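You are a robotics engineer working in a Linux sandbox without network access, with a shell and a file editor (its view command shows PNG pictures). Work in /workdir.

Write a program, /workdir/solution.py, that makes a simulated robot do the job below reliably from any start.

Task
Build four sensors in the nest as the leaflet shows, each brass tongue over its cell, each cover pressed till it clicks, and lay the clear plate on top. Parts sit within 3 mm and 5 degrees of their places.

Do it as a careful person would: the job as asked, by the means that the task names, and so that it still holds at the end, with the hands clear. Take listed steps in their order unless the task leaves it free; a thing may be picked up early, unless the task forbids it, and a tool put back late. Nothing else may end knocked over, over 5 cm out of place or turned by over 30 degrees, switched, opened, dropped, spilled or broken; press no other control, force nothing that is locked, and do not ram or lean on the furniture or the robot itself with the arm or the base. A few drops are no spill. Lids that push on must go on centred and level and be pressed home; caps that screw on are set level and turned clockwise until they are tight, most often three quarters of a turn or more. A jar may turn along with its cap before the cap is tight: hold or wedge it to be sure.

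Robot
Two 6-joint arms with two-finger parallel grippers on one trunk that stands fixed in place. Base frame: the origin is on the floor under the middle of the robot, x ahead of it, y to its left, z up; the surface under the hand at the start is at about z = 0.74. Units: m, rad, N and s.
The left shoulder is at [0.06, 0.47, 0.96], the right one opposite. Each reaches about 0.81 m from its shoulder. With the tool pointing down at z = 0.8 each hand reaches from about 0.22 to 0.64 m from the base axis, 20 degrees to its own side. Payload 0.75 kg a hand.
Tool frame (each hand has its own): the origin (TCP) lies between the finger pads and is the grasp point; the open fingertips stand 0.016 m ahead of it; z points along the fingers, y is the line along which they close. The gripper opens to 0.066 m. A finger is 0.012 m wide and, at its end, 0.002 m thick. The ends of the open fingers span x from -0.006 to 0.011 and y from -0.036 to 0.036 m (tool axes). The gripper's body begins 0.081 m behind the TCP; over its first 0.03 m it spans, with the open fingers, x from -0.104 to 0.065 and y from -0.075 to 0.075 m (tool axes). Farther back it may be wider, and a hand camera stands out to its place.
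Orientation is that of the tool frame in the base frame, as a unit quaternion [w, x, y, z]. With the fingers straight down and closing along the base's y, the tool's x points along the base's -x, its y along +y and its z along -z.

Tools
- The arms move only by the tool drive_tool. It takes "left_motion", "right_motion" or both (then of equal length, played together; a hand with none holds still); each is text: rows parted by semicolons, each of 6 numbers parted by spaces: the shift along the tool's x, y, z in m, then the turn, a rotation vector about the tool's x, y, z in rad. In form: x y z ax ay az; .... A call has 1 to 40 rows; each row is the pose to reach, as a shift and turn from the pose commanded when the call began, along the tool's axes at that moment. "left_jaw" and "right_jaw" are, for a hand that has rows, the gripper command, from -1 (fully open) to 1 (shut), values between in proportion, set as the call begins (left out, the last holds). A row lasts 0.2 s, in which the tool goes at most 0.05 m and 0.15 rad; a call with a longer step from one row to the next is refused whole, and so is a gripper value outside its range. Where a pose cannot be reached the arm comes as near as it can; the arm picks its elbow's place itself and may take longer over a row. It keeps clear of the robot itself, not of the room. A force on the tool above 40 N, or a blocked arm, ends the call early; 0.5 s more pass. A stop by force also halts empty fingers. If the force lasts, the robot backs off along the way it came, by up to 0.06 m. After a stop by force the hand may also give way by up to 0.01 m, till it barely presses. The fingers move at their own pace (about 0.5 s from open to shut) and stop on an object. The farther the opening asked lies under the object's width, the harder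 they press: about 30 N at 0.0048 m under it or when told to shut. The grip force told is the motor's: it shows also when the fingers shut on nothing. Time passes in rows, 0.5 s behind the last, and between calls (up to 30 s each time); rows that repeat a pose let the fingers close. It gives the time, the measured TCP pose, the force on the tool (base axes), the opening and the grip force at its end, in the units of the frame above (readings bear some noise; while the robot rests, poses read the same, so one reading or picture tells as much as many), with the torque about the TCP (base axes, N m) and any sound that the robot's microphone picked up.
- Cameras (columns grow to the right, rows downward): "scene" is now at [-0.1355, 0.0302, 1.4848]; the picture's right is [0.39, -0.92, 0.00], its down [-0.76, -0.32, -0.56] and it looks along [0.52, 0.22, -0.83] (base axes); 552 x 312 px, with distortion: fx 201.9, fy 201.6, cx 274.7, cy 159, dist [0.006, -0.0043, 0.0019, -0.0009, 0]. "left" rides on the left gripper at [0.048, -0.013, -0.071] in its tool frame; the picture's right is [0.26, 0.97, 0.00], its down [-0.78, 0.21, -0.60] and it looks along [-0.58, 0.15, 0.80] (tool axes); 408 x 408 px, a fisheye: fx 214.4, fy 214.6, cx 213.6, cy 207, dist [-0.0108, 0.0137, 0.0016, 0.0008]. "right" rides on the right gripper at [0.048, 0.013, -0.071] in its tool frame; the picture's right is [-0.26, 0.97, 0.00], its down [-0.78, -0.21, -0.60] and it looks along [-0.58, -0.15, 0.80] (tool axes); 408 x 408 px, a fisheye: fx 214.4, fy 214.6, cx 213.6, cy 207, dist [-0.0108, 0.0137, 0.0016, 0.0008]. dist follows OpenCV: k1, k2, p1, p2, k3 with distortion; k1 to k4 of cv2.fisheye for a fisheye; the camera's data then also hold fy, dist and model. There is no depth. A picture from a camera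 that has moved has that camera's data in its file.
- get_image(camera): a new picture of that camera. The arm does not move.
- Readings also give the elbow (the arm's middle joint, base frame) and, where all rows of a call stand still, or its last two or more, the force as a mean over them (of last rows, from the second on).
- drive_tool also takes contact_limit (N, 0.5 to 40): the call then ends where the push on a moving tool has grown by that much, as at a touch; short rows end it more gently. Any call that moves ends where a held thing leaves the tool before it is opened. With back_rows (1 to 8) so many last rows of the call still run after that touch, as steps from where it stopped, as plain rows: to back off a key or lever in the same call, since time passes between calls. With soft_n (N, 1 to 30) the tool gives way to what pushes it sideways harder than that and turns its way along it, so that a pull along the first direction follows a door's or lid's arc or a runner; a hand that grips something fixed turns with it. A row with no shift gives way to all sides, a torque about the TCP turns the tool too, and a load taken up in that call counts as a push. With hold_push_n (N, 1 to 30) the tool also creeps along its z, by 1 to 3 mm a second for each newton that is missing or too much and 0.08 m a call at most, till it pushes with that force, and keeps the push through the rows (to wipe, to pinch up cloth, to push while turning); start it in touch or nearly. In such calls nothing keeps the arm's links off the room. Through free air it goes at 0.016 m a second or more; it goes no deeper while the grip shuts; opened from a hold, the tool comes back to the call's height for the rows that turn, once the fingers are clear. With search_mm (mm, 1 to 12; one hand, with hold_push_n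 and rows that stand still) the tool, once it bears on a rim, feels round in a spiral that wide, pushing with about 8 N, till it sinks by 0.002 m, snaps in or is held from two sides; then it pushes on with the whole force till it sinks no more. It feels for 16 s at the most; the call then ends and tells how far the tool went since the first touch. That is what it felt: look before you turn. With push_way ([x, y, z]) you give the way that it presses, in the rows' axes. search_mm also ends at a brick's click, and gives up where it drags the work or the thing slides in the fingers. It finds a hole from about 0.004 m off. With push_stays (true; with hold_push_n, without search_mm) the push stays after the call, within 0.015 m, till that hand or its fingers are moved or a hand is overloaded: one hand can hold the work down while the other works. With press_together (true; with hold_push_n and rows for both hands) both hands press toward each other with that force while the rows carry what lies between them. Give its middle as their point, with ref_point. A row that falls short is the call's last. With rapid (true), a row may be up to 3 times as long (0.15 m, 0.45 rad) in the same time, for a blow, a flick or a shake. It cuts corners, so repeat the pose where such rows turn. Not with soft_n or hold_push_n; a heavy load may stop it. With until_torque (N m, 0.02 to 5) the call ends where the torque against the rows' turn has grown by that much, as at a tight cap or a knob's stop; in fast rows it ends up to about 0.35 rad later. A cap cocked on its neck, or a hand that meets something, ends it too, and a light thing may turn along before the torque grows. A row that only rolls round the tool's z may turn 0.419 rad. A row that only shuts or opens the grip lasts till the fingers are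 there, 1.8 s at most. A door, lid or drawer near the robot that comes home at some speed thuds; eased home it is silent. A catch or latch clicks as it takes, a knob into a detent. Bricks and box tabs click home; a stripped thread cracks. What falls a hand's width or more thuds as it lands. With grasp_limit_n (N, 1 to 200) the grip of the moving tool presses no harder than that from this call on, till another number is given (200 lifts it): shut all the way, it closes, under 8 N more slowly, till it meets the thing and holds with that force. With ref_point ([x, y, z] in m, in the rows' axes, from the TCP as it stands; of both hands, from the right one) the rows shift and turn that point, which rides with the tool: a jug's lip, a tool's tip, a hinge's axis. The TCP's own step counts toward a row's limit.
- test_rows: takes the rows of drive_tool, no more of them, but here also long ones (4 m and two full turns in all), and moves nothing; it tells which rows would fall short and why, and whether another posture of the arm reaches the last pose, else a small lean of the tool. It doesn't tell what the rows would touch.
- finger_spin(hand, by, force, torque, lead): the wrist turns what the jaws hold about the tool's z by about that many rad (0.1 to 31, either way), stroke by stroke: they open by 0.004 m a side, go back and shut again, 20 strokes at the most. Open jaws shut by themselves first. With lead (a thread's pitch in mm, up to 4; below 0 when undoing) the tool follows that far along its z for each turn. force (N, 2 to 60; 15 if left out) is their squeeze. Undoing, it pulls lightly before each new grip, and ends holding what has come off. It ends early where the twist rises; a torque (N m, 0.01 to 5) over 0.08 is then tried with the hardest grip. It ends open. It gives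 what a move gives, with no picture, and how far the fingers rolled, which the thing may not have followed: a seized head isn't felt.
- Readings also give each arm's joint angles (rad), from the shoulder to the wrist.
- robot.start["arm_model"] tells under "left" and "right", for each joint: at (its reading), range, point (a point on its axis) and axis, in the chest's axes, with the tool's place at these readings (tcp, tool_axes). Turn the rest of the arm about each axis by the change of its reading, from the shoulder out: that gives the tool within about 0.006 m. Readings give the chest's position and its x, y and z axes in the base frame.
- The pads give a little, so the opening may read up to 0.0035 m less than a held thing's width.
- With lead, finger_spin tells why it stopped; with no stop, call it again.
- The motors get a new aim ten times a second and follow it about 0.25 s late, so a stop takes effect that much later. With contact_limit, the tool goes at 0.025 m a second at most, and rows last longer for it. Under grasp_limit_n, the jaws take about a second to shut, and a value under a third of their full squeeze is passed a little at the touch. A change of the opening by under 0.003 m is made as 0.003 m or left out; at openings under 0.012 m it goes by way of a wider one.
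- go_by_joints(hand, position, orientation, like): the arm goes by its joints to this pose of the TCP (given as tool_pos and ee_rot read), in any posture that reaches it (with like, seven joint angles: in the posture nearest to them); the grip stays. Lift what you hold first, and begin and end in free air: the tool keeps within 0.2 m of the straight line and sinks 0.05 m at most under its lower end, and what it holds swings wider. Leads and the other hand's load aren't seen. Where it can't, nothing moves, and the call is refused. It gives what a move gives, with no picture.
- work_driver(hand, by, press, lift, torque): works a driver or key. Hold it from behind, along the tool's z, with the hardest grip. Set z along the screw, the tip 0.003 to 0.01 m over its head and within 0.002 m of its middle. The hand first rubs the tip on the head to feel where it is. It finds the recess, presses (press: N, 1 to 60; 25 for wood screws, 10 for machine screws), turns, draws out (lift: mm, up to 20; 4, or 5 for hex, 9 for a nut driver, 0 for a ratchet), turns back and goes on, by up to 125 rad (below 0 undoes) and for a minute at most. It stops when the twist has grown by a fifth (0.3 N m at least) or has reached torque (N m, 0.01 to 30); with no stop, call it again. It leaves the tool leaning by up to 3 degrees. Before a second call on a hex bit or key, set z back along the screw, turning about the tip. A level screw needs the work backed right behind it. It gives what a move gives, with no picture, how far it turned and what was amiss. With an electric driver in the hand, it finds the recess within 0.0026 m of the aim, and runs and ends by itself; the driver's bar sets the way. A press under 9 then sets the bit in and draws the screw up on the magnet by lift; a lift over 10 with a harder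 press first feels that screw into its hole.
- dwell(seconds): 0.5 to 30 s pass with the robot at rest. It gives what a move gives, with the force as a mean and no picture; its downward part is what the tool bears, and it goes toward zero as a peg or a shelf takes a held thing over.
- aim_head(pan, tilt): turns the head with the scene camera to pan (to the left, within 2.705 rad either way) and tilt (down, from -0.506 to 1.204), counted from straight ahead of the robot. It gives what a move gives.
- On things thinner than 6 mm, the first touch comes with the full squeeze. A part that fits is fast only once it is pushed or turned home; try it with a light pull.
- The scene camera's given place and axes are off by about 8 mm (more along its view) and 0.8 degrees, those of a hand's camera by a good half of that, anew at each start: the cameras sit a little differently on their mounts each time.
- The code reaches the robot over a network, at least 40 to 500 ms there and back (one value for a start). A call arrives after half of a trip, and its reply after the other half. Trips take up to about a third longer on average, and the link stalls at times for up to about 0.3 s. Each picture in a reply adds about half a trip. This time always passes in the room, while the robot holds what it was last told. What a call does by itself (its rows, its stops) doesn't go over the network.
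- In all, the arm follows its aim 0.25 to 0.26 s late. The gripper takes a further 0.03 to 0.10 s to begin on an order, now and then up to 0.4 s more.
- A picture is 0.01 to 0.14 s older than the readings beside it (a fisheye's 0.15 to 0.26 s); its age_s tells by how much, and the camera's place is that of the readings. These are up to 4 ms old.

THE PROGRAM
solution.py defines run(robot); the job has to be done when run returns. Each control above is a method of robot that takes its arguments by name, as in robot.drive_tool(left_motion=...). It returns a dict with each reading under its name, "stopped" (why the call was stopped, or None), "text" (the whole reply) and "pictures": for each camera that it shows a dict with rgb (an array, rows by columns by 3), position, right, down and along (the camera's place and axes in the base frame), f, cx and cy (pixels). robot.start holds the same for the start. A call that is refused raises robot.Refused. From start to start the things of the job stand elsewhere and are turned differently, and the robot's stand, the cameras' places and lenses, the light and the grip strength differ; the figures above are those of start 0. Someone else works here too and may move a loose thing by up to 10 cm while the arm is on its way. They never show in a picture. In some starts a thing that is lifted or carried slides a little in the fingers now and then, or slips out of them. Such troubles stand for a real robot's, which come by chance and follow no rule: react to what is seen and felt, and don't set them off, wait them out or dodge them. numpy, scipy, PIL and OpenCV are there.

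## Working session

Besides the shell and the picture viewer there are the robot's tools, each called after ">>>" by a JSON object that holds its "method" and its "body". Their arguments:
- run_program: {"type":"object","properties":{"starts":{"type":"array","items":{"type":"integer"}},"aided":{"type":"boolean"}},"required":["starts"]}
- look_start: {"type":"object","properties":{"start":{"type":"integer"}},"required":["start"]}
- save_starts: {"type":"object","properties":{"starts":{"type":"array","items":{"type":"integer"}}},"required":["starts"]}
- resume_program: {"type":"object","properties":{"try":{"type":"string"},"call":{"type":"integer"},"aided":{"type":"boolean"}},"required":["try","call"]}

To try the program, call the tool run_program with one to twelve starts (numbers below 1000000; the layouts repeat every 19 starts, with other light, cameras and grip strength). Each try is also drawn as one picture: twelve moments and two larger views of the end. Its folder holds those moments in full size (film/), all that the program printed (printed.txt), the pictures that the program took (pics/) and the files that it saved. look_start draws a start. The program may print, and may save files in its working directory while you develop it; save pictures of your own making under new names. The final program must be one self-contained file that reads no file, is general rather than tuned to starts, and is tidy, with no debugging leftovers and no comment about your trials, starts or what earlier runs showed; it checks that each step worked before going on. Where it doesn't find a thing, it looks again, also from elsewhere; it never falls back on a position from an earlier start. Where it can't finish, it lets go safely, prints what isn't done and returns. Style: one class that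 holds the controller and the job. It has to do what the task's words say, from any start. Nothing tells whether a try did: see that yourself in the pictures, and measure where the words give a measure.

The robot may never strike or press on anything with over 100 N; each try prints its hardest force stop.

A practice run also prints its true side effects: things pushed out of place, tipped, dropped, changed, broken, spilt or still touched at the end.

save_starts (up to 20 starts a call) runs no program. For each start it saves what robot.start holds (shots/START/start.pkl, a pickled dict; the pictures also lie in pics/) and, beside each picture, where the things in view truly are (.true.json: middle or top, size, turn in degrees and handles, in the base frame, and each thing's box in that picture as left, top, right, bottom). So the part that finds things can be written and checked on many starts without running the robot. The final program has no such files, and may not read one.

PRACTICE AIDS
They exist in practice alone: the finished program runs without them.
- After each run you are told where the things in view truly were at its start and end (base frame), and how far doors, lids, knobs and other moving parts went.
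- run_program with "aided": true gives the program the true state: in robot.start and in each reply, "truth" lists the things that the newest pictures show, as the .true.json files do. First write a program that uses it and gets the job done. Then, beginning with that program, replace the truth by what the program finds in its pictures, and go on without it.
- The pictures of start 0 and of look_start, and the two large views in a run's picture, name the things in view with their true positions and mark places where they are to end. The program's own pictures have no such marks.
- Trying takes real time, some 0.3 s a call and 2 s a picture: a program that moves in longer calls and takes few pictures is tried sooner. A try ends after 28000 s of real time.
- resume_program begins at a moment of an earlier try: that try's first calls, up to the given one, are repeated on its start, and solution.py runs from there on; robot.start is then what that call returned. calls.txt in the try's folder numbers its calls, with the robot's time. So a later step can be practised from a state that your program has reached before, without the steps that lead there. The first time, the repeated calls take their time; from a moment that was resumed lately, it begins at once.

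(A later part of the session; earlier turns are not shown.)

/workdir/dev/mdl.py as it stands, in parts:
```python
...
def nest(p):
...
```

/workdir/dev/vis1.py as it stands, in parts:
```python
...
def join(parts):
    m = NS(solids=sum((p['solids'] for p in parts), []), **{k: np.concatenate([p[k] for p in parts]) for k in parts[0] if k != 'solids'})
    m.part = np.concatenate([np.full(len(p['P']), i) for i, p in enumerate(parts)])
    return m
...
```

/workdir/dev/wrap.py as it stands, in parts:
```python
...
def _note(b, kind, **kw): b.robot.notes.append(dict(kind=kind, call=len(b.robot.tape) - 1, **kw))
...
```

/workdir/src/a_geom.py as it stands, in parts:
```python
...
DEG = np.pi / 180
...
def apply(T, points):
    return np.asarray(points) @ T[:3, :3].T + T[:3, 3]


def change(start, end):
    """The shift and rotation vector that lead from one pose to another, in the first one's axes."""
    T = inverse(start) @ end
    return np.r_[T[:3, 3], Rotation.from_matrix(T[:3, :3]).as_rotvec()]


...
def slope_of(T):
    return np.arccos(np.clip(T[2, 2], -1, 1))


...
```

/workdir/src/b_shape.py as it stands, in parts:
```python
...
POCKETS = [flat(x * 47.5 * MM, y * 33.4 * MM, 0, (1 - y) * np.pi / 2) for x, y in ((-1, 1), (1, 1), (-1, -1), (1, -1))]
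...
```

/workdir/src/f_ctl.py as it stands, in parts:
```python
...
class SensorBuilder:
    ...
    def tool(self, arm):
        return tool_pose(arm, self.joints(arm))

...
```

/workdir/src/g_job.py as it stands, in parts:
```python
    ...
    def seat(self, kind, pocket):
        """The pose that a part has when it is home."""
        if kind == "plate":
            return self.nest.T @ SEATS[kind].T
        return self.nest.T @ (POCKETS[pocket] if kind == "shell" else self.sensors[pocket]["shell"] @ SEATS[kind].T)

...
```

```bash
cd /workdir; cat src/f_ctl.py
```

```text
# ---------------------------------------------------------------- the controller and the job

STEPS = ([("shell", (0, 1, 2, 3))] + [(kind, pockets) for pockets in ((0,), (1, 2, 3)) for kind in ("cell", "module", "cover")]
         + [("plate", (0,))])
ENDS = {kind: np.array([[-half, 0, 0], [half, 0, 0]]) * MM
        for kind, half in dict(shell=36, cell=12, module=13, cover=36, plate=103).items()}
OPEN_WIDE, OPEN_NARROW = 10 * MM, 5 * MM
RELAY_COST = 4.0
JOINT_EASE = np.array([0.002, 0.002, 0.001, 0.006, 0.01, 0.008])


class Mishap(Exception):
    """A step went wrong in a way that can be made good."""


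class CannotFinish(Exception):
    """The job can't be carried on."""


class SensorBuilder:
    """Drives both arms, keeps track of the things on the bench and does the job."""

    def __init__(self, robot):
        self.robot, self.reading = robot, robot.start
        self.arms = [self.new_arm("left", -1), self.new_arm("right", 1)]
        self.nest, self.mat_height, self.far_edge = None, MAT_HEIGHT, 0.68
        self.loose, self.sensors, self.done = [], [{} for _ in POCKETS], set()
        self.mat = self.taken = None

    def new_arm(self, name, side):
        arm = Record(name=name, side=side, shoulder=np.array([0.06, -0.47 * side, 0.96]), offset=np.zeros(6),
                     command=None, held=None, parked=True, lag=np.zeros(6))
        picture = self.reading["pictures"][name]
        axes = Rotation.from_matrix(np.c_[picture["right"], picture["down"], picture["along"]]).as_matrix()
        arm.mount = inverse(self.read_pose(arm)) @ pose(picture["position"], axes)
        return arm

    # ------------------------------------------------------------ moving

    def read_pose(self, arm):
        w, x, y, z = self.reading[arm.name + "_ee_rot"]
        return pose(self.reading[arm.name + "_tool_pos"], Rotation.from_quat([x, y, z, w]).as_matrix())

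    def gap(self, arm):
        return self.reading[arm.name + "_finger_gap"]

    def joints(self, arm):
        return joints_for(arm, self.read_pose(arm)) + arm.offset

    def tool(self, arm):
        return tool_pose(arm, self.joints(arm))

    def anchor(self, arm, T):
        """Goes to a pose given outright, so that the pose from which rows count is known."""
        x, y, z, w = Rotation.from_matrix(T[:3, :3]).as_quat()
        self.reading = self.robot.go_by_joints(
            hand=arm.name, position=T[:3, 3].tolist(), orientation=[float(w), float(x), float(y), float(z)],
            like=np.insert(joints_for(arm, T), 2, 0).tolist())
        arm.command = T

    def send(self, arm, aims, gap=None):
        """Plays joint aims as rows; tells whether they ran to their end."""
        rows, last = [], arm.command
        for aim in aims:
            start = joints_for(arm, last)
            step = change(last, tool_pose(arm, aim))
            count = int(max(norm(step[:3]) / 0.04, np.abs(aim - start).sum() / 0.2, norm(step[3:]) / 0.125)) + 1
            rows += [tool_pose(arm, start + (aim - start) * (k + 1) / count) for k in range(count)]
            last = rows[-1]
        for first in range(0, len(rows), 40):
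            batch = rows[first:first + 40]
            order = {arm.name + "_motion": "; ".join(" ".join(f"{v:.6f}" for v in change(arm.command, T)) for T in batch)}
            if gap is not None:
                order[arm.name + "_jaw"] = float(np.clip(1 - 2 * gap / WIDEST, -1, 1))
            self.reading = self.robot.drive_tool(**order)
            arm.command = self.read_pose(arm) if self.reading["stopped"] else batch[-1]
            if self.reading["stopped"]:
                return False
        return True

    def follow(self, arm, path, gap=None, touching=False):
        """Follows joint angles, leading each joint by as much as its load and friction hold it back."""
        aims, previous = [], self.joints(arm)
        arm.lag = arm.lag * np.exp(-np.abs(path[-1] - previous) / 0.3)
        for q in path:
            way = np.clip((q - previous) * len(path) / 0.002, -1, 1)
            sag, friction = droop(arm, q)
            aims.append(within_reach(q - arm.offset - sag - arm.lag + friction * way))
            previous = q
        if not self.send(arm, aims + aims[-1:], gap):
            raise Mishap(self.reading["stopped"])
        if not touching:
            arm.lag = np.clip(arm.lag + 0.55 * (self.joints(arm) - path[-1]), -0.025, 0.025)

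    def glide(self, arm, *poses, step=8 * MM, gap=None, touching=False):
        """Moves the tool in straight lines through these poses."""
        path, start = [], self.tool(arm)
        for T in poses:
            way = change(start, T)
            count = int(max(norm(way[:3]) / step, norm(way[3:]) / 0.08)) + 1
            path += [joints_for(arm, changed(start, way * (k + 1) / count)) for k in range(count)]
            start = T
        self.follow(arm, path, gap, touching)

    def set_gap(self, arm, gap):
        if not self.send(arm, [joints_for(arm, arm.command)] * 4, gap):
            raise Mishap(self.reading["stopped"])

    def settle(self, arm, T, points, tolerance, height=1.2 * MM, tries=8):
        """Corrects, mostly by the wrist, until these points of the tool are where the pose T puts them."""
        for _ in range(tries):
            q = self.joints(arm)
            miss = apply(T, points) - apply(tool_pose(arm, q), points)
            if norm(miss[:, :2]).max() < tolerance and abs(miss[:, 2].mean()) < height:
                return True
            rows = np.vstack([jacobian(arm, q, point)[:3] for point in points])
            weight = np.tile([1 / 0.0002, 1 / 0.0002, 1 / 0.0006], len(points)) / np.sqrt(len(points))
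            toward = joints_for(arm, T) - q
            system = np.vstack([rows * weight[:, None], np.diag(1 / JOINT_EASE), np.eye(6) / 0.012])
            wanted = np.r_[miss.ravel() * weight, np.zeros(6), toward / 0.012]
            self.follow(arm, [q + np.linalg.lstsq(system, wanted, rcond=None)[0]])
        return False

    def aloft(self, arm, T):
        """The pose, raised over all that stands on the bench and kept off the leaflet behind it."""
        points = OPEN_GRIPPER.at if arm.held is None else np.vstack(
            [OPEN_GRIPPER.at, apply(arm.held.grip, SHAPES[arm.held.kind].at)])
        points = apply(T, points)
        rise = max(self.mat_height + NEST_HEIGHT + PIN_HEIGHT + 0.018 - points[:, 2].min(), 0)
        back = max((points[:, 0] - 0.4 * (points[:, 2] + rise - self.mat_height)).max() - self.far_edge, 0)
        return drawn_in(arm, pose((-back, 0, rise)) @ T)

    def travel(self, arm, T, gap=None):
        """Goes up, across and down to a pose, with the other arm out of the way."""
        for other in self.arms:
            if other is not arm and not other.parked:
                self.park(other)
        arm.parked = False
        here, there = self.tool(arm), self.aloft(arm, T)
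        start, end = joints_for(arm, self.aloft(arm, here)), joints_for(arm, there)
        if norm(tool_pose(arm, start)[:3, 3] - here[:3, 3]) > 4 * MM:
            self.glide(arm, tool_pose(arm, start), step=0.02)
        count = int(np.abs(end - start).max() / 0.1) + 1
        across = [tool_pose(arm, start + (end - start) * (k + 1) / count) for k in range(count)]
        self.follow(arm, [joints_for(arm, self.aloft(arm, S)) for S in across], gap)
        if norm(there[:3, 3] - T[:3, 3]) > 1 * MM:
            self.glide(arm, T, step=0.015)

    def park(self, arm):
        arm.parked = True
        self.travel(arm, PARKED[arm.name])
        arm.parked = True

    # ------------------------------------------------------------ looking

    def look(self, arm):
        view = make_view(self.robot.get_image(camera=arm.name)["pictures"][arm.name])
        view.arm, view.q, view.gap = arm, self.joints(arm) - arm.offset, self.gap(arm)
        return self.placed(view)

    @staticmethod
    def placed(view):
        """Gives a view its camera's pose and its gripper's mask, by the arm's present calibration."""
        arm = view.arm
        view.T = arm.mount
        view.free = view.lit & ~silhouette(view, finger_shape(view.gap).solids + BODY_IN_VIEW.solids, 3)
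        view.T, view.blurred = tool_pose(arm, view.q + arm.offset) @ arm.mount, {}
        return view

    def viewpoint(self, arm, point, distance, twist, lean=0.0):
        """A tool pose well above the bench from which the camera sees the point clear of the fingers."""
        outward = np.arctan2(*(point - arm.shoulder)[1::-1])
        for tilt in np.arange(lean, 1.0, 0.05):
            aimed = flat(*point, outward) @ about(1, -tilt) @ about(2, twist) @ about(1, 0.15) @ DOWN
            for away in np.arange(distance, 0.4, 0.01):
                T = aimed @ pose(-arm.mount[:3, 3] - away * CLEAR_SIGHT)
                if apply(T, OPEN_GRIPPER.at)[:, 2].min() > self.mat_height + 0.1:
                    break
            if reachable(arm, T, 0.012):
                return T
        return None

    def survey(self, arm):
        """Pictures of this arm's half of the bench."""
        views = []
        for x, y, twist, lean in SURVEY:
            point = np.array([x, -arm.side * y, self.mat_height])
            outward = np.arctan2(*(point - arm.shoulder)[1::-1])
            self.travel(arm, self.viewpoint(arm, point, 0.225, arm.side * twist - outward, lean), WIDEST)
            views.append(self.look(arm))
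        return views

    # ------------------------------------------------------------ calibrating

    def calibrate_mount(self, arm, views):
        """Finds where the camera sits on the gripper from the fingers' outlines."""
        plain = [Record(**{**vars(view), "T": arm.mount, "free": view.lit, "blurred": {}}) for view in views]
        fingers, cov = finger_shape(views[0].gap), spread(6 * MM, 6 * MM, 0.006, 0.006)
        shifts = grid((12 * MM, 1.5 * MM), (12 * MM, 1.5 * MM), (9 * MM, 3 * MM))
        found = best_of(fit(plain, fingers, T, cov, (5, 4, 3, 2, 2), np.eye(4))
                        for view in plain[:3] for T in search(view, fingers, [np.eye(4)], shifts, keep=2))
        arm.mount = arm.seen_mount = inverse(found.T) @ arm.mount
        arm.mount_cov = found.cov * len(views) + spread(0.1 * MM, 0.1 * MM, 0.001, 0.001)
        return found.score

    def spot_nest(self, view, cov):
        """Finds the nest anywhere in a view, starting from pairs of its red arrows."""
        height = self.mat_height + NEST_HEIGHT
        arrows, guesses = red_marks(view, height), []
        known = [apply(pocket, ARROW_MIDDLE) for pocket in POCKETS]
        for k, a in enumerate(arrows):
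            for b in arrows[:k]:
                for c, d in ((0, 1), (1, 0), (0, 2), (2, 0), (0, 3), (1, 2)):
                    if abs(norm(b - a) / norm(known[d] - known[c]) - 1) < 0.16:
                        yaw = np.arctan2(*(b - a)[1::-1]) - np.arctan2(*(known[d] - known[c])[1::-1])
                        guesses.append(flat(*(a + b) / 2, yaw) @ pose(-(known[c] + known[d]) / 2))
        guesses.sort(key=lambda T: -sum(min(norm(apply(T, known) - a)) < 0.02 for a in arrows))
        return best_of(fit([view], SHAPES["nest"], T, cov, (14, 10, 8, 6, 4, 3, 2, 2)) for T in guesses[:6])

    def calibrate_joints(self, sightings):
        """Finds the joints' offsets, the cameras' mounts and the nest's pose that best explain the sightings."""
        first = levelled(self.nest.T)

        def unpack(x):
            for k, arm in enumerate(self.arms):
                arm.offset = x[12 * k:12 * k + 6]
                arm.mount = inverse(changed(np.eye(4), x[12 * k + 6:12 * k + 12])) @ arm.seen_mount
            self.nest.T = first @ flat(*x[24:])

        def misfit(x):
            unpack(x)
            terms = [[(self.nest.T[2, 3] - NEST_HEIGHT - MAT_HEIGHT) / 0.01]]
            for k, arm in enumerate(self.arms):
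                terms += [arm.offset / 0.04, whiten(arm.mount_cov) @ x[12 * k + 6:12 * k + 12]]
            for view, seen, weight in sightings:
                camera = tool_pose(view.arm, view.q + view.arm.offset) @ view.arm.mount
                terms.append(weight @ change(camera @ seen, self.nest.T))
            return np.concatenate(terms)

        result = least_squares(misfit, np.zeros(28), loss="soft_l1", f_scale=2.0, x_scale=0.01)
        unpack(result.x)
        self.mat_height = self.nest.T[2, 3] - NEST_HEIGHT
        return np.sqrt(np.mean(result.fun[25:] ** 2))

    def get_bearings(self):
        """Surveys the bench, finds the nest and calibrates both arms on it; gives the pictures taken."""
        views, sightings, rough = [], [], spread(0.03, 0.02, 0.08, 0.15)

        def sight(view):
            found = self.spot_nest(view, rough)
            if found.score > 0.33 and found.amount > 150:
                weight = whiten(4 * found.cov + spread(0.6 * MM, 0.6 * MM, 0.003, 0.003))
                self.nest = self.nest or Record(kind="nest", T=found.T)
                sightings.append((view, inverse(view.T) @ nearest_half_turn(found.T, self.nest.T), weight))

        for arm in self.arms:
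            self.anchor(arm, PARKED[arm.name])
        for arm in self.arms:
            own = self.survey(arm)
            self.calibrate_mount(arm, own)
            for view in own:
                sight(self.placed(view))
            views += own
            if self.nest is not None:
                for distance, twist, lean in CALIBRATION_VIEWS:
                    self.travel(arm, self.viewpoint(arm, self.nest.T[:3, 3], distance, twist, lean))
                    views.append(self.look(arm))
                    sight(views[-1])
            self.park(arm)
        self.calibrate_joints(sightings)
        return [self.placed(view) for view in views]
```

```bash
cd /workdir; cat src/g_job.py; cat dev/wrap.py dev/build.py
```

```text
    # ------------------------------------------------------------ knowing where things are

    def assembly(self):
        """The nest with all that sits in it, in its own axes."""
        pieces = [SHAPES["nest"]]
        for sensor in self.sensors:
            for kind in sensor:
                if kind in ("shell", "cover") or "cover" not in sensor:
                    pieces.append(moved(SHAPES[kind], sensor[kind] if kind == "shell" else sensor["shell"] @ sensor[kind]))
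        return joined(pieces)

    def seat(self, kind, pocket):
        """The pose that a part has when it is home."""
        if kind == "plate":
            return self.nest.T @ SEATS[kind].T
        return self.nest.T @ (POCKETS[pocket] if kind == "shell" else self.sensors[pocket]["shell"] @ SEATS[kind].T)

    def obstacles(self, but=None):
        return joined([moved(self.assembly(), self.nest.T)]
                      + [moved(SHAPES[part.kind], part.T) for part in self.loose if part is not but])

    def open_ground(self):
        """The map's cells on and round the mat that no known thing covers."""
        near = (map_distance(self.mat) < 0.1) & (np.abs(MAP[..., 0] - self.far_edge + 0.19) < 0.195)
        return near & (map_distance(map_outline(self.obstacles().solids)) > 4 * MM)

    def discover(self, views, kind, wanted):
        """Looks for so many more loose parts of a kind in these views."""
        places = blobs(views, kind, self.mat_height, self.open_ground())
        for tilts, enough in ((LEVEL, KINDS[kind].sure), (TILTS, KINDS[kind].sure * 0.75)):
            for place in places[:14 if tilts is LEVEL else wanted + 5]:
                if wanted > 0 and self.open_ground()[map_cell(place)]:
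                    found = identify(views, kind, place, self.mat_height, tilts)
                    if found.score > enough and self.open_ground()[map_cell(found.T[:3, 3])]:
                        self.loose.append(Record(kind=kind, T=found.T, tries=0))
                        wanted -= 1
        return wanted == 0

    def take_stock(self, views):
        """Maps the mat and finds the parts on it."""
        shares = colour_map(views, self.mat_height)
        self.mat = mat_outline(shares)
        self.far_edge = MAP[self.mat][:, 0].max() + 0.015
        self.taken = cv2.morphologyEx((shares[..., MAT] < 0.5).astype(np.uint8), cv2.MORPH_OPEN, np.ones((2, 2), np.uint8)) > 0
        for kind, traits in KINDS.items():
            self.discover(views, kind, traits.count)

    def relocate(self, views, part, radius):
        """Fits a loose part near where it was last seen; tells whether it is still there."""
        shape, others = SHAPES[part.kind], self.obstacles(but=part).solids
        level = slope_of(part.T) < 0.09
        expected = levelled(part.T) if level else part.T
        cov = spread(radius, 3 * MM, 0.008 if level else 0.12, 0.1)
        shifts = grid((radius, radius / 4), (radius, radius / 4), (2 * MM, 2 * MM))
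        turns = [expected @ about(2, turn) for turn in ((0,) if part.kind == "cell" else (-0.06, 0, 0.06))]
        found = best_of(judged(fit(views, shape, T, cov, (5, 4, 3, 2, 2), expected, others, 0.5 * MM), views, part.kind)
                        for T in search(views[-1], shape, turns, shifts, others=others))
        if found.score > KINDS[part.kind].sure * 0.9:
            part.T = found.T
        return found.score > KINDS[part.kind].sure * 0.9

    def track_nest(self, view, radius):
        """Measures the nest's pose anew, as this arm in this posture finds it."""
        arm, shape = view.arm, self.assembly()
        others = [] if arm.held is None or arm.held.kind == "plate" else self.held_solids(view)
        cov = spread(radius, radius / 2, radius * 2, radius * 3)
        starts = search(view, shape, [self.nest.T], grid((radius, radius / 4), (radius, radius / 4), (0, 1)), 2.0, 2, others)
        found = best_of(fit([view], shape, T, cov, (7, 5, 3, 2, 2), self.nest.T, others) for T in starts)
        if found.score < 0.25:
            raise Mishap("the nest is not where it was")
        self.nest.T = found.T

    def track_shell(self, view, pocket, doubt):
        """Measures how a shell sits within the play of its pocket."""
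        sensor, around = self.sensors[pocket], self.obstacles().solids
        T = self.nest.T @ sensor["shell"]
        others = around + ([] if view.arm.held is None else self.held_solids(view))
        found = fit([view], SHAPES["shell"], T, spread(doubt, 0.1 * MM, 0.001, doubt * 20), (3, 2, 2), others=others)
        if found.score > 0.25:
            sensor["shell"] = inverse(self.nest.T) @ found.T
        return found

    @staticmethod
    def held_solids(view):
        held = view.arm.held
        return moved_solids(SHAPES[held.kind].solids, view.T @ inverse(view.arm.mount) @ held.grip)

    def track_held(self, view):
        """Measures how the part sits in the fingers; it may have slid since the last look."""
        arm, part = view.arm, view.arm.held
        tool, shape = view.T @ inverse(arm.mount), SHAPES[part.kind]
        swivel = 0.1 if part.rough else 0.02 if part.kind == "plate" else 0.008
        cov = slide_spread(part.grip, (1.5 * MM, 0.3 * MM, 1.5 * MM, swivel, 0.04, swivel))
        found = fit([view], shape, tool @ part.grip, cov, (5, 4, 3, 2, 2))
        part.grip = inverse(tool) @ found.T
        return found

    # ------------------------------------------------------------ planning

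    def has_room(self, T, gap, obstacles):
        """Whether the open gripper keeps clear of everything at this pose and just above it."""
        fingers = finger_shape(round(gap, 3))
        points, body = apply(T, fingers.at), apply(T, GRIPPER_BODY.at)
        floor = [self.mat_height - MAT_THICKNESS * ~self.mat[map_cell(p)] for p in (points, body)]
        if (points[:, 2] - floor[0]).min() < -3 * MM or (body[:, 2] - floor[1]).min() < 10 * MM:
            return False
        if (body[:, 0] - 0.4 * (body[:, 2] - self.mat_height)).max() > self.far_edge:
            return False
        return all(distance_between(fingers, S, obstacles) > 0.5 * MM and distance_between(GRIPPER_BODY, S, obstacles) > 7 * MM
                   for S in (T, raised(T, 5 * MM)))

    def options(self, kind, T, rough):
        """All grips of a part at this pose that an arm can reach, the easiest first."""
        grips = [grip for grip in GRIPS[kind] if rough or not grip.rough]
        tools = T @ np.array([grip.T for grip in grips])
        found = [Record(arm=arm, grip=grip, T=tool, cost=cost) for arm in self.arms
                 for grip, tool, cost in zip(grips, tools, strain(arm, tools)) if cost < np.inf]
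        return sorted(found, key=lambda option: option.cost + option.grip.cost)

    def roomy(self, options, kind, T, but, opening, most):
        """The first so many options that leave the gripper room."""
        obstacles, good = joined([self.obstacles(but), moved(SHAPES[kind], T)]), []
        for option in options:
            if len(good) < most and self.has_room(option.T, option.grip.width + opening, obstacles):
                good.append(option)
        return good

    def plan_direct(self, part, pocket, endings):
        """The easiest way to take a part with a grip that also serves at its seat."""
        plans = []
        for T in look_alikes(part.kind, part.T):
            for end in endings:
                cost = float(strain(end.arm, T @ end.grip.T)) + end.cost + end.grip.cost + 2 * part.tries
                if cost < np.inf:
                    plans.append(Record(part=part, pocket=pocket, arm=end.arm, grip=end.grip, source=T, T=T @ end.grip.T,
                                        relay=None, cost=cost))
        return self.roomy(sorted(plans, key=lambda plan: plan.cost), part.kind, part.T, part, OPEN_WIDE, 1)

    def plan_relay(self, part, pocket, endings):
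        """A way to lay a part down on the mat where a grip that serves at its seat can take it."""
        shape = SHAPES[part.kind]
        starts = self.roomy(self.options(part.kind, part.T, True), part.kind, part.T, part, OPEN_WIDE, 16)
        room = map_distance(self.taken | ~self.mat | map_outline(self.obstacles().solids))
        spots = MAP[::5, ::5][room[::5, ::5] > 0.016]
        poses = np.array([flat(x, y, self.mat_height, yaw * DEG) for x, y in spots if abs(y) < 0.33 for yaw in range(0, 360, 20)])
        outline = np.c_[shape.at[::max(1, len(shape.at) // 80)], np.ones(len(shape.at))[::max(1, len(shape.at) // 80)]]
        margin = room[map_cell((poses @ outline.T).transpose(0, 2, 1))].min(1)
        poses, margin = poses[margin > 7 * MM], margin[margin > 7 * MM]
        if not (starts and len(poses)):
            return []
        lay = np.array([strain(s.arm, poses @ s.grip.T) + s.cost + s.grip.cost for s in starts])
        turns = look_alikes(part.kind, np.eye(4))[::3 if part.kind == "cell" else 1]
        takes = [(end, turn) for end in endings[:24] for turn in turns]
        take = np.array([strain(end.arm, poses @ turn @ end.grip.T) + end.cost + end.grip.cost for end, turn in takes])
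        total = lay.min(0) + take.min(0) + 0.02 / margin
        for k in np.argsort(total)[:60]:
            start, (end, turn), T = starts[lay[:, k].argmin()], takes[take[:, k].argmin()], poses[k]
            both = [Record(T=T @ start.grip.T, grip=start.grip), Record(T=T @ turn @ end.grip.T, grip=end.grip)]
            if total[k] < np.inf and len(self.roomy(both, part.kind, T, part, OPEN_WIDE + 6 * MM, 2)) == 2:
                return [Record(part=part, pocket=pocket, arm=start.arm, grip=start.grip, source=part.T, T=start.T,
                               relay=T, cost=total[k] + RELAY_COST + 2 * part.tries)]
        return []

    def plan(self, kind, pockets):
        """The easiest move that brings a loose part of this kind to one of these pockets, or toward it."""
        parts, endings = [part for part in self.loose if part.kind == kind], {}
        for pocket in pockets:
            T = self.seat(kind, pocket)
            endings[pocket] = self.roomy(self.options(kind, T, False), kind, T, None, OPEN_NARROW, 60)
        plans = [plan for pocket in pockets for part in parts for plan in self.plan_direct(part, pocket, endings[pocket])]
        for pocket in pockets:
            for part in parts:
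                if endings[pocket] and all(plan.cost > RELAY_COST + 3 and plan.relay is None for plan in plans):
                    plans += self.plan_relay(part, pocket, endings[pocket])
        return min(plans, key=lambda plan: plan.cost, default=None)

    # ------------------------------------------------------------ handling parts

    def pick(self, plan):
        """Takes a loose part as planned; tells whether it is in the hand."""
        arm, part, grip = plan.arm, plan.part, plan.grip
        part.T = plan.source
        self.travel(arm, drawn_in(arm, raised(plan.T, 0.02) @ pose((0, 0, -0.035))), grip.width + OPEN_WIDE)
        views = [self.look(arm)]
        if not self.relocate(views, part, 8 * MM):
            self.loose.remove(part)
            self.discover(views, part.kind, 1)
            return False
        if strain(arm, part.T @ grip.T) == np.inf:
            return False
        self.glide(arm, raised(part.T @ grip.T, 14 * MM))
        views.append(self.look(arm))
        if not self.relocate(views, part, 3 * MM):
            return False
        T = part.T @ grip.T
        self.settle(arm, raised(T, 9 * MM), TIP[None], 1.2 * MM, 3 * MM, 4)
        self.glide(arm, T, step=4 * MM, touching=True)
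        self.settle(arm, T, TIP[None], 1.5 * MM, 0.9 * MM, 3)
        slip = change(grip.T, inverse(part.T) @ self.tool(arm)) * (1, 0, 1, 0, 1, 0)
        self.set_gap(arm, 0.0)
        self.loose.remove(part)
        part.grip, part.rough, part.width, arm.held = inverse(changed(grip.T, slip)), grip.rough, grip.width, part
        self.glide(arm, drawn_in(arm, raised(self.tool(arm), 0.02)), step=6 * MM)
        if not grip.width - 6 * MM < self.gap(arm) < grip.width + 3 * MM:
            raise Mishap("the grip missed")
        self.track_held(self.look(arm))
        if part.kind in ("shell", "module", "cover"):
            self.taken &= map_distance(map_outline(moved_solids(SHAPES[part.kind].solids, part.T))) > 12 * MM
        return True

    def release(self, arm):
        part, arm.held = arm.held, None
        part.T = self.tool(arm) @ part.grip
        self.set_gap(arm, part.width + OPEN_NARROW)
        self.glide(arm, raised(self.tool(arm), 14 * MM), step=4 * MM)
        self.glide(arm, drawn_in(arm, raised(self.tool(arm), 8 * MM) @ pose((0, 0, -0.02))), gap=WIDEST)
        return part

    def lay_down(self, arm, T):
        """Lays the held part on the mat."""
        part = arm.held
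        self.travel(arm, drawn_in(arm, raised(T @ inverse(part.grip), 0.02)))
        self.track_held(self.look(arm))
        self.glide(arm, raised(T @ inverse(part.grip), -2 * MM), step=4 * MM, touching=True)
        self.loose.append(self.release(arm))
        part.T = flat(*part.T[:2, 3], self.mat_height, yaw_of(part.T))
        self.relocate([self.look(arm)], part, 6 * MM)

    def sight_seat(self, arm, pocket, radius):
        """Measures the held part and its seat in one picture; gives the seat's pose."""
        view, kind = self.look(arm), arm.held.kind
        self.track_held(view)
        self.track_nest(view, radius)
        if kind not in ("shell", "plate"):
            self.track_shell(view, pocket, 0.3 * MM)
        return self.seat(kind, pocket)

    def insert(self, arm, pocket):
        """Lowers the held part into its seat; if it lands on a guide, it is lifted and tried again."""
        part, fits = arm.held, SEATS[arm.held.kind]
        seat = self.seat(part.kind, pocket)
        self.travel(arm, drawn_in(arm, raised(seat @ inverse(part.grip), fits.entry + 0.018)))
        seat = self.sight_seat(arm, pocket, 6 * MM)
        self.glide(arm, raised(seat @ inverse(part.grip), fits.entry + 5 * MM))
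        for attempt in range(6):
            seat = self.sight_seat(arm, pocket, 2 * MM)
            goal, ends = seat @ inverse(part.grip), apply(part.grip, ENDS[part.kind])
            self.settle(arm, raised(goal, fits.entry + 2 * MM), ends, 0.4 * fits.play, tries=12)
            self.lower(arm, goal, ends, 2 * MM)
            seat = self.sight_seat(arm, pocket, 2 * MM)
            miss = apply(inverse(seat) @ self.tool(arm) @ part.grip, ENDS[part.kind]) - ENDS[part.kind]
            if self.is_down(part.kind, miss):
                return True
            self.glide(arm, raised(self.tool(arm), fits.entry + 5 * MM - miss[:, 2].min()), step=4 * MM)
        return False

    def is_down(self, kind, miss):
        return miss[:, 2].max() < 1.3 * MM

    def lower(self, arm, goal, ends, beyond):
        """Goes straight down from where the tool is until a little under the goal's height."""
        here = self.tool(arm)
        drop = (apply(here, ends) - apply(goal, ends))[:, 2].mean() + beyond
        self.glide(arm, raised(here, -drop), step=2.5 * MM, touching=True)

    def check_seated(self, arm, part, pocket):
        """Looks whether a released part sits in its place, and notes how."""
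        view = self.look(arm)
        self.track_nest(view, 3 * MM)
        seat = self.seat(part.kind, pocket)
        found = fit([view], SHAPES[part.kind], seat, spread(1.5 * MM, 1 * MM, 0.03, 0.03), (5, 4, 3, 2, 2), others=self.obstacles().solids)
        if part.kind == "shell":
            self.sensors[pocket]["shell"] = POCKETS[pocket]
            self.track_shell(view, pocket, 1 * MM)
        elif part.kind != "plate":
            self.sensors[pocket][part.kind] = SEATS[part.kind].T
        return found

    def press_cover(self, arm, pocket):
        """Presses the middle of a cover with the shut fingers, ever harder, until it clicks."""
        top = apply(self.seat("cover", pocket), UP * 12 * MM)
        outward = np.arctan2(*(top - arm.shoulder)[1::-1])
        poses = [flat(*top, outward) @ about(1, -lean) @ DOWN @ pose(-TIP - (4.8 * MM * min(lean / 0.1, 1), 0, 0)) for lean in np.arange(0, 0.9, 0.05)]
        T = min(poses, key=lambda T: strain(arm, T) + 2 * (1 + T[2, 2]))
        self.travel(arm, drawn_in(arm, raised(T, 0.02)), 0.0)
        before = self.nest.T
        self.track_nest(self.look(arm), 4 * MM)
        T = self.nest.T @ inverse(before) @ T
        self.settle(arm, raised(T, 6 * MM), TIP[None], 1.5 * MM, 2 * MM, 4)
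        self.glide(arm, T, step=3 * MM, touching=True)
        rest, give = joints_for(arm, arm.command), -jacobian(arm, self.joints(arm), TIP)[2] / STIFFNESS
        clicked = False
        for force in (6, 10, 14, 18, 22, 26, 30, 34):
            self.send(arm, [within_reach(rest + give * force)] * 3)
            clicked = "click" in self.reading["text"]
            if clicked:
                break
        self.send(arm, [rest] * 2)
        self.glide(arm, drawn_in(arm, raised(T, 0.03)))
        return clicked

    # ------------------------------------------------------------ the job

    def install(self, kind, pockets):
        """Brings one part of this kind home in one of these pockets; gives that pocket."""
        for _ in range(6):
            plan = self.plan(kind, pockets)
            if plan is None:
                raise CannotFinish(f"no {kind} can be brought to its place")
            if not self.pick(plan):
                continue
            if plan.relay is not None:
                self.lay_down(plan.arm, plan.relay)
                continue
            self.insert(plan.arm, plan.pocket)
            self.check_seated(plan.arm, self.release(plan.arm), plan.pocket)
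            if kind == "cover":
                self.press_cover(plan.arm, plan.pocket)
            return plan.pocket
        raise CannotFinish(f"a {kind} could not be seated")

    def run(self):
        self.take_stock(self.get_bearings())
        for kind, pockets in STEPS:
            left = list(pockets)
            while left:
                left.remove(self.install(kind, left))
        for arm in self.arms:
            self.park(arm)


def run(robot):
    SensorBuilder(robot).run()

# ---- development logger
import pickle as _pk, time as _time, traceback as _tb
class _Tape:
    def __init__(s, robot): s.r = robot; s.start = robot.start; s.Refused = robot.Refused; s.tape = [('start', {}, s.slim(robot.start))]; s.notes = []; s.truth = robot.start.get('truth')
    def slim(s, d): return {k: ({c: {**{a: b for a, b in p.items() if a != 'rgb'}, 'png': cv2.imencode('.png', p['rgb'])[1]} for c, p in v.items() if c != 'scene'} if k == 'pictures' and v else v) for k, v in d.items()}
    def __getattr__(s, name):
        def call(**kw):
            out = getattr(s.r, name)(**kw); s.tape.append((name, kw, s.slim(out)))
            if out.get('stopped'): print('STOP', len(s.tape) - 1, name, out['stopped'])
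            return out
        return call
def _note(b, kind, **kw): b.robot.notes.append(dict(kind=kind, call=len(b.robot.tape) - 1, **kw))
class _Dev(SensorBuilder):
    def follow(s, arm, path, *a, **kw):
        q0 = s.joints(arm); out = super().follow(arm, path, *a, **kw)
        _note(s, 'move', arm=arm.name, q0=q0, goal=path[-1], before=path[-2] if len(path) > 1 else q0, cmd=joints_for(arm, arm.command) + arm.offset, q=s.joints(arm), held=arm.held and arm.held.kind, offset=arm.offset.copy(), n=len(path), ok=out)
        return out
    def look(s, arm):
        v = super().look(arm); v.call = len(s.robot.tape) - 1
        _note(s, 'look', arm=arm.name, q=v.q, gap=v.gap, T=v.T); return v
    def calibrate_mount(s, arm, views):
        m = arm.mount; r = super().calibrate_mount(arm, views); print('mount', arm.name, 'score %.2f' % r, (change(np.eye(4), arm.mount @ inverse(m)) * 1e3).round(1), (np.sqrt(np.diag(arm.mount_cov)) * 1e3).round(2)); return r
    def calibrate_joints(s, sightings):
        r = super().calibrate_joints(sightings)
        print('calib rms %.2f' % r, [sum(v.arm is a for v, _, _ in sightings) for a in s.arms], 'nest', s.nest.T[:3, 3].round(4), round(yaw_of(s.nest.T) / DEG, 1))
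        _note(s, 'calib', arms={a.name: dict(offset=a.offset.copy(), mount=a.mount, seen_mount=a.seen_mount) for a in s.arms}, nest=s.nest.T, rms=r); return r
#DEVHOOKS
def run(robot):
    np.set_printoptions(suppress=True, linewidth=200); t = _Tape(robot); t0 = _time.time()
    try: _Dev(t).run()
    except Exception: print(_tb.format_exc()[-1500:])
    print('real %.0f s cpu %.0f' % (_time.time() - t0, _time.process_time()))
    _pk.dump(dict(tape=t.tape, notes=t.notes), open('tape.pkl', 'wb'))
import glob,sys,os
core=''.join(open(f).read() for f in sorted(glob.glob('/workdir/src/[a-z]_*.py')))
open('/workdir/dev/core.py','w').write(core)
if 'final' not in sys.argv:
    w=open('/workdir/dev/wrap.py').read()
    core+=w.replace('#DEVHOOKS',''.join(open(f).read() for f in sys.argv[1:]))
open('/workdir/solution.py','w').write(core); compile(core,'solution.py','exec'); print(len(core.splitlines()),'lines')
```

```bash
cd /workdir; cat dev/rp.py dev/tplan.py dev/mont.py; ls runs; ls runs/008_start0
```

```text
"""offline helpers: load tapes, rebuild views, draw overlays"""
import sys,pickle,glob,time; sys.path.insert(0,'/workdir/dev')
from core import *
from PIL import Image
np.set_printoptions(precision=4,suppress=True,linewidth=190)
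def load(run):
    d=pickle.load(open(glob.glob('/workdir/runs/%s/tape.pkl'%run)[0],'rb')); return d['tape'],d['notes']
def fat(r):
    if not r.get('pictures'): return r
    return {**r,'pictures':{c:{**p,'rgb':cv2.imdecode(p['png'],1)} for c,p in r['pictures'].items()}}
class Replay:
    Refused=type('Refused',(Exception,),{})
    def __init__(s,tape): s.tape=tape; s.k=0; s.start=fat(tape[0][2])
    def __getattr__(s,name):
        def call(**kw):
            s.k+=1; n,_,r=s.tape[s.k]; assert n==name,(s.k,n,name); return fat(r)
        return call
def builder(run):
    tape,notes=load(run); b=SensorBuilder(Replay(tape)); b.notes=notes; b.tape=tape
    c=[n for n in notes if n['kind']=='calib']
    if c:
        for a in b.arms: vars(a).update(c[-1]['arms'][a.name])
        b.nest=Record(kind='nest',T=c[-1]['nest']); b.mat_height=b.nest.T[2,3]-NEST_HEIGHT
    return b
def view_at(b,call):
    n=[n for n in b.notes if n['kind']=='look' and n['call']==call][0]
    v=make_view(fat(b.tape[call][2])['pictures'][n['arm']]); v.arm=[a for a in b.arms if a.name==n['arm']][0]; v.q=n['q']; v.gap=n['gap']; v.call=call
    return b.placed(v)
def all_views(b): return [view_at(b,n['call']) for n in b.notes if n['kind']=='look']
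COL=[(255,0,255),(255,255,0),(0,255,0),(0,160,255)]
def overlay(v,items=(),s=1.0,crop=None,others=(),gain=1.0,text='',mask=False):
    im=np.clip(255*(v.rgb/255.)**(1/gain),0,255).astype(np.uint8)
    if mask: im[cv2.morphologyEx(v.free.astype(np.uint8),cv2.MORPH_GRADIENT,np.ones((2,2)))>0]=(255,0,0)
    im=cv2.resize(im,None,fx=s,fy=s,interpolation=cv2.INTER_CUBIC)
    for k,(m,T) in enumerate(items):
        i,w=edges_in_view(v,m,T,others)
        if len(i):
          for u in (project(v,apply(T,m.at[i]))+.5)*s-.5: cv2.circle(im,(int(u[0]*16),int(u[1]*16)),12,COL[k%4],-1,cv2.LINE_AA,4)
    if crop is not None:
        c,r=crop; c=project(v,np.array(c)[None])[0] if len(c)==3 else c; im=cv2.getRectSubPix(im,(int(round(2*r*s)),)*2,(float(int(c[0]*s)),float(int(c[1]*s))))
    im=np.ascontiguousarray(im[::-1,::-1]); cv2.putText(im,text,(3,13),0,.45,(255,255,0),1,cv2.LINE_AA); return im
def show(ims,cols=4,name='m'):
    ims=list(ims); ims+=[np.zeros_like(ims[0])]*(-len(ims)%cols)
    Image.fromarray(np.vstack([np.hstack(ims[i:i+cols]) for i in range(0,len(ims),cols)])).save('/workdir/tmp/%s.png'%name)
NAMES={'sensor shell':'shell','button cell':'cell','radio module':'module','snap cover':'cover','weight plate':'plate','sensor nest':'nest'}
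def truth_at(b,call):
    while not b.tape[call][2].get('truth'): call-=1
    T=b.tape[call][2]['truth']; T=T['things'] if isinstance(T,dict) else T; out=[]
    for t in T:
        k=NAMES[t['name']]; P=flat(*t['centre'],t['yaw']*DEG)@pose({'shell':(0,-.0205,-.012),'module':(.0075,0,-.004),'cell':(0,0,-.0025),'cover':(0,0,-.006),'plate':(0,0,-.017),'nest':(0,0,-.016)}[k])
        out.append(Record(kind=k,T=P,tilt=t['tilt']))
    return out
def calibrated(run):
    tape,notes=load(run); b=SensorBuilder(Replay(tape)); b.tape=tape; b.notes=notes; V=b.get_bearings(); return b,V
from rp import *
def dry(b):
    for kind,pockets in STEPS:
        left=list(pockets); out=[]; t0=time.time()
        while left:
            p=b.plan(kind,left)
            if p is None: out.append('NONE%s'%left); break
            lean=np.arctan2(-p.grip.T[2,0],-p.grip.T[2,2])/DEG
            out.append('%s%s%d(%.1f)%s'%('R:' if p.relay is not None else '%d:'%p.pocket,p.arm.name[0],round(lean),p.cost,'!' if p.grip.rough else ''))
            if kind in ('shell','module','cover'): b.taken&=map_distance(map_outline(moved_solids(SHAPES[kind].solids,p.part.T)))>.012
            if len(out)>10: break
            if p.relay is not None: p.part.T=p.relay; continue
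            b.loose=[x for x in b.loose if x is not p.part]; left.remove(p.pocket)
            if kind!='plate': b.sensors[p.pocket][kind]=POCKETS[p.pocket] if kind=='shell' else SEATS[kind].T
        print(kind,' '.join(out),'%.0fs'%(time.time()-t0),end=' | ')
    print()
if __name__=='__main__':
  for run in sys.argv[1:]:
    b=builder(run); tape=b.tape; notes=b.notes
    import os
    f='/workdir/tmp/cal_%s.pkl'%run
    V=all_views(b)[:24]
    if [n for n in notes if n['kind']=='calib'][-1]['rms']>5:
        for a in b.arms: a.offset=np.zeros(6); a.mount=a.seen_mount; a.mount_cov=spread(1e-4,1e-4,.002,.002)
        S=[]
        for v in V:
            r=b.spot_nest(b.placed(v),spread(.03,.02,.08,.15))
            if r.score>.33: S.append((v,inverse(v.T)@nearest_half_turn(r.T,b.nest.T),whiten(4*r.cov+spread(6e-4,6e-4,.003,.003))))
        b.calibrate_joints(S); V=[b.placed(v) for v in V]
    t0=time.time(); b.take_stock(V); print('%.0fs'%(time.time()-t0),[(p.kind[:2],round(slope_of(p.T)/DEG)) for p in b.loose]); dry(b)
import sys
from PIL import Image, ImageDraw
def mont(files, out, scale=2.0, cols=2, crop=None, rot=True):
    ims=[]
    for f in files:
        im=Image.open(f).convert('RGB')
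        if crop: im=im.crop(crop)
        im=im.resize((int(im.width*scale),int(im.height*scale)),Image.LANCZOS)
        if rot: im=im.rotate(180)
        ImageDraw.Draw(im).text((3,3),f.split('/')[-1],fill=(255,255,0))
        ims.append(im)
    w,h=ims[0].size
    W=Image.new('RGB',(w*cols,h*((len(ims)+cols-1)//cols)))
    for i,im in enumerate(ims): W.paste(im,((i%cols)*w,(i//cols)*h))
    W.save(out)
if __name__=='__main__':
    import argparse
    a=argparse.ArgumentParser(); a.add_argument('f',nargs='+'); a.add_argument('-s',type=float,default=2); a.add_argument('-c',type=int,default=2); a.add_argument('--crop',type=int,nargs=4); a.add_argument('-n',action='store_true'); a.add_argument('-o',default='/workdir/tmp/m.png')
    a=a.parse_args(); mont(a.f,a.o,a.s,a.c,a.crop,not a.n)
002_start1
003_start0
004_start0
005_start0
006_start0
007_start0
007_start3
008_start0
008_start1
calls.txt
film
film.png
pics
printed.txt
solution.py
tape.pkl
```

```bash
cd /workdir; cat > dev/hooks.py <<'EOF'
    def log(s, *a):
        line = '%4d ' % (len(s.robot.tape) - 1) + ' '.join(x if isinstance(x, str) else np.array2string(np.array(x), precision=1, floatmode='fixed') for x in a)
        open('log.txt', 'a').write(line + '\n')
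    def relocate(s, views, part, radius):
        T0 = part.T; r = super().relocate(views, part, radius)
        s.log('relocate', part.kind, str(r), change(T0, part.T) * 1e3); _note(s, 'fit', what=part.kind, view=views[-1].call, T=part.T, how='relocate'); return r
    def track_nest(s, view, radius):
        T0 = s.nest.T; r = super().track_nest(view, radius)
        s.log('nest', change(T0, s.nest.T) * 1e3); _note(s, 'fit', what='nest', view=view.call, T=s.nest.T, how='nest', sensors=[dict(x) for x in s.sensors]); return r
    def track_shell(s, view, pocket, doubt):
        r = super().track_shell(view, pocket, doubt)
        s.log('shell', str(pocket), '%.2f %d' % (r.score, r.amount), change(POCKETS[pocket], s.sensors[pocket]['shell']) * 1e3); _note(s, 'fit', what='shell', view=view.call, T=r.T, how='shell'); return r
    def track_held(s, view):
        p = view.arm.held; T0 = p.grip; r = super().track_held(view)
        s.log('held', p.kind, '%.2f %d' % (r.score, r.amount), change(T0, p.grip) * 1e3, 'sd', np.sqrt(np.diag(r.cov)) * 1e3, 'gap %.1f' % (view.gap * 1e3)); _note(s, 'fit', what=p.kind, view=view.call, T=r.T, how='held', grip=p.grip); return r
    def settle(s, arm, T, points, *a, **kw):
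        n = len(s.robot.tape); r = super().settle(arm, T, points, *a, **kw)
        s.log('settle', str(r), 'n=%d' % (len(s.robot.tape) - n), ((apply(s.tool(arm), points) - apply(T, points)) * 1e3).ravel()); return r
    def is_down(s, kind, miss):
        r = super().is_down(kind, miss); s.log('DOWN?', str(r), (miss * 1e3).ravel()); return r
    def check_seated(s, arm, part, pocket):
        r = super().check_seated(arm, part, pocket)
        s.log('SEATED', part.kind, str(pocket), '%.2f' % r.score, change(s.seat(part.kind, pocket), r.T) * 1e3); _note(s, 'fit', what=part.kind, view=len(s.robot.tape) - 1, T=r.T, how='seated'); return r
    def press_cover(s, arm, pocket):
        r = super().press_cover(arm, pocket); s.log('PRESS', str(r)); return r
    def plan(s, kind, pockets):
        p = super().plan(kind, pockets)
        if p: s.log('PLAN', kind, str(p.pocket), p.arm.name, 'relay' if p.relay is not None else '', 'lean %d' % (np.arctan2(-p.grip.T[2, 0], -p.grip.T[2, 2]) / DEG), 'cost %.1f' % p.cost, p.part.T[:3, 3] * 1e3, 'slope %d' % (slope_of(p.part.T) / DEG))
        return p
EOF
python3 - <<'EOF'
import re
s=open('/workdir/src/g_job.py').read()
s=s.replace("self.loose.remove(part)","self.forget(part)")
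s=s.replace('''    def relocate(self, views, part, radius):''','''    def forget(self, part):
        self.loose = [other for other in self.loose if other is not part]

    def relocate(self, views, part, radius):''')
open('/workdir/src/g_job.py','w').write(s)
EOF
python3 dev/build.py dev/hooks.py
```

```text
1467 lines
```

>>> {"method": "run_program", "body": {"starts": [0], "aided": true}}

```text
start 0: the program ran to its end; ended at 464 s after 341 calls; force stops 0; side effects: set shell2 is still touched; picture: runs/009_start0/film.png
truly, at the start (base frame, m): sensor nest middle [0.457, 0.038, 0.779], turned -88.0 degrees; sensor shell middle [0.347, 0.238, 0.763], turned -92.0 degrees; button cell middle [0.437, -0.138, 0.761], turned -88.0 degrees; radio module middle [0.394, -0.13, 0.755], turned 93.0 degrees; sensor shell middle [0.322, 0.389, 0.763], turned 139.0 degrees; button cell middle [0.439, -0.196, 0.761], turned -88.0 degrees; radio module middle [0.298, 0.075, 0.755], turned -21.0 degrees; sensor shell middle [0.452, 0.243, 0.763], turned -86.0 degrees; button cell middle [0.44, -0.254, 0.761], turned -88.0 degrees; radio module middle [0.334, -0.077, 0.755], turned 4.0 degrees; sensor shell middle [0.447, 0.388, 0.763], turned 90.0 degrees; button cell middle [0.442, -0.312, 0.761], turned -88.0 degrees; radio module middle [0.461, -0.352, 0.755], turned -172.0 degrees; weight plate middle [0.56, 0.31, 0.776], turned -88.0 degrees; snap cover middle [0.513, -0.134, 0.757], turned -48.0 degrees; snap cover middle [0.516, -0.276, 0.757], turned -88.0 degrees
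truly, at the end (base frame, m): sensor nest middle [0.457, 0.037, 0.779], turned -89.0 degrees; sensor shell middle [0.404, -0.01, 0.777], turned 91.0 degrees; button cell middle [0.437, -0.138, 0.761], turned -88.0 degrees; radio module middle [0.394, -0.13, 0.755], turned 93.0 degrees; sensor shell middle [0.403, 0.083, 0.777], turned 92.0 degrees; button cell middle [0.439, -0.196, 0.761], turned -88.0 degrees; radio module middle [0.298, 0.075, 0.755], turned -21.0 degrees; sensor shell middle [0.451, 0.243, 0.783], turned -86.0 degrees; button cell middle [0.44, -0.254, 0.761], turned -88.0 degrees; radio module middle [0.334, -0.077, 0.755], turned 4.0 degrees; sensor shell middle [0.509, 0.086, 0.777], turned -88.0 degrees; button cell middle [0.442, -0.312, 0.761], turned -88.0 degrees; radio module middle [0.461, -0.352, 0.755], turned -172.0 degrees; weight plate middle [0.56, 0.31, 0.776], turned -88.0 degrees; snap cover middle [0.513, -0.134, 0.757], turned -48.0 degrees; snap cover middle [0.516, -0.276, 0.757], turned -88.0 degrees
mount left score 0.74 [ 0.4 -1.2  2.  -4.1 -2.  -0. ] [0.12 0.11 0.17 2.58 2.08 2.07]
mount right score 0.71 [-8.1 -3.9  0.6 -1.8 -8.  -0.7] [0.11 0.11 0.15 2.33 2.07 1.62]
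calib rms 0.70 [8, 7] nest [0.4618 0.031  0.7641] -89.8
Traceback (most recent call last):
  File "solution.py", line 1464, in run
    try: _Dev(t).run()
         ~~~~~~~~~~~^^
  File "solution.py", line 1398, in run
    left.remove(self.install(kind, left))
                ~~~~~~~~~~~~^^^^^^^^^^^^
  File "solution.py", line 1381, in install
    if not self.pick(plan):
           ~~~~~~~~~^^^^^^
  File "solution.py", line 1276, in pick
    raise Mishap("the grip missed")
<run_path>.Mishap: the grip missed

real 277 s cpu 32
```

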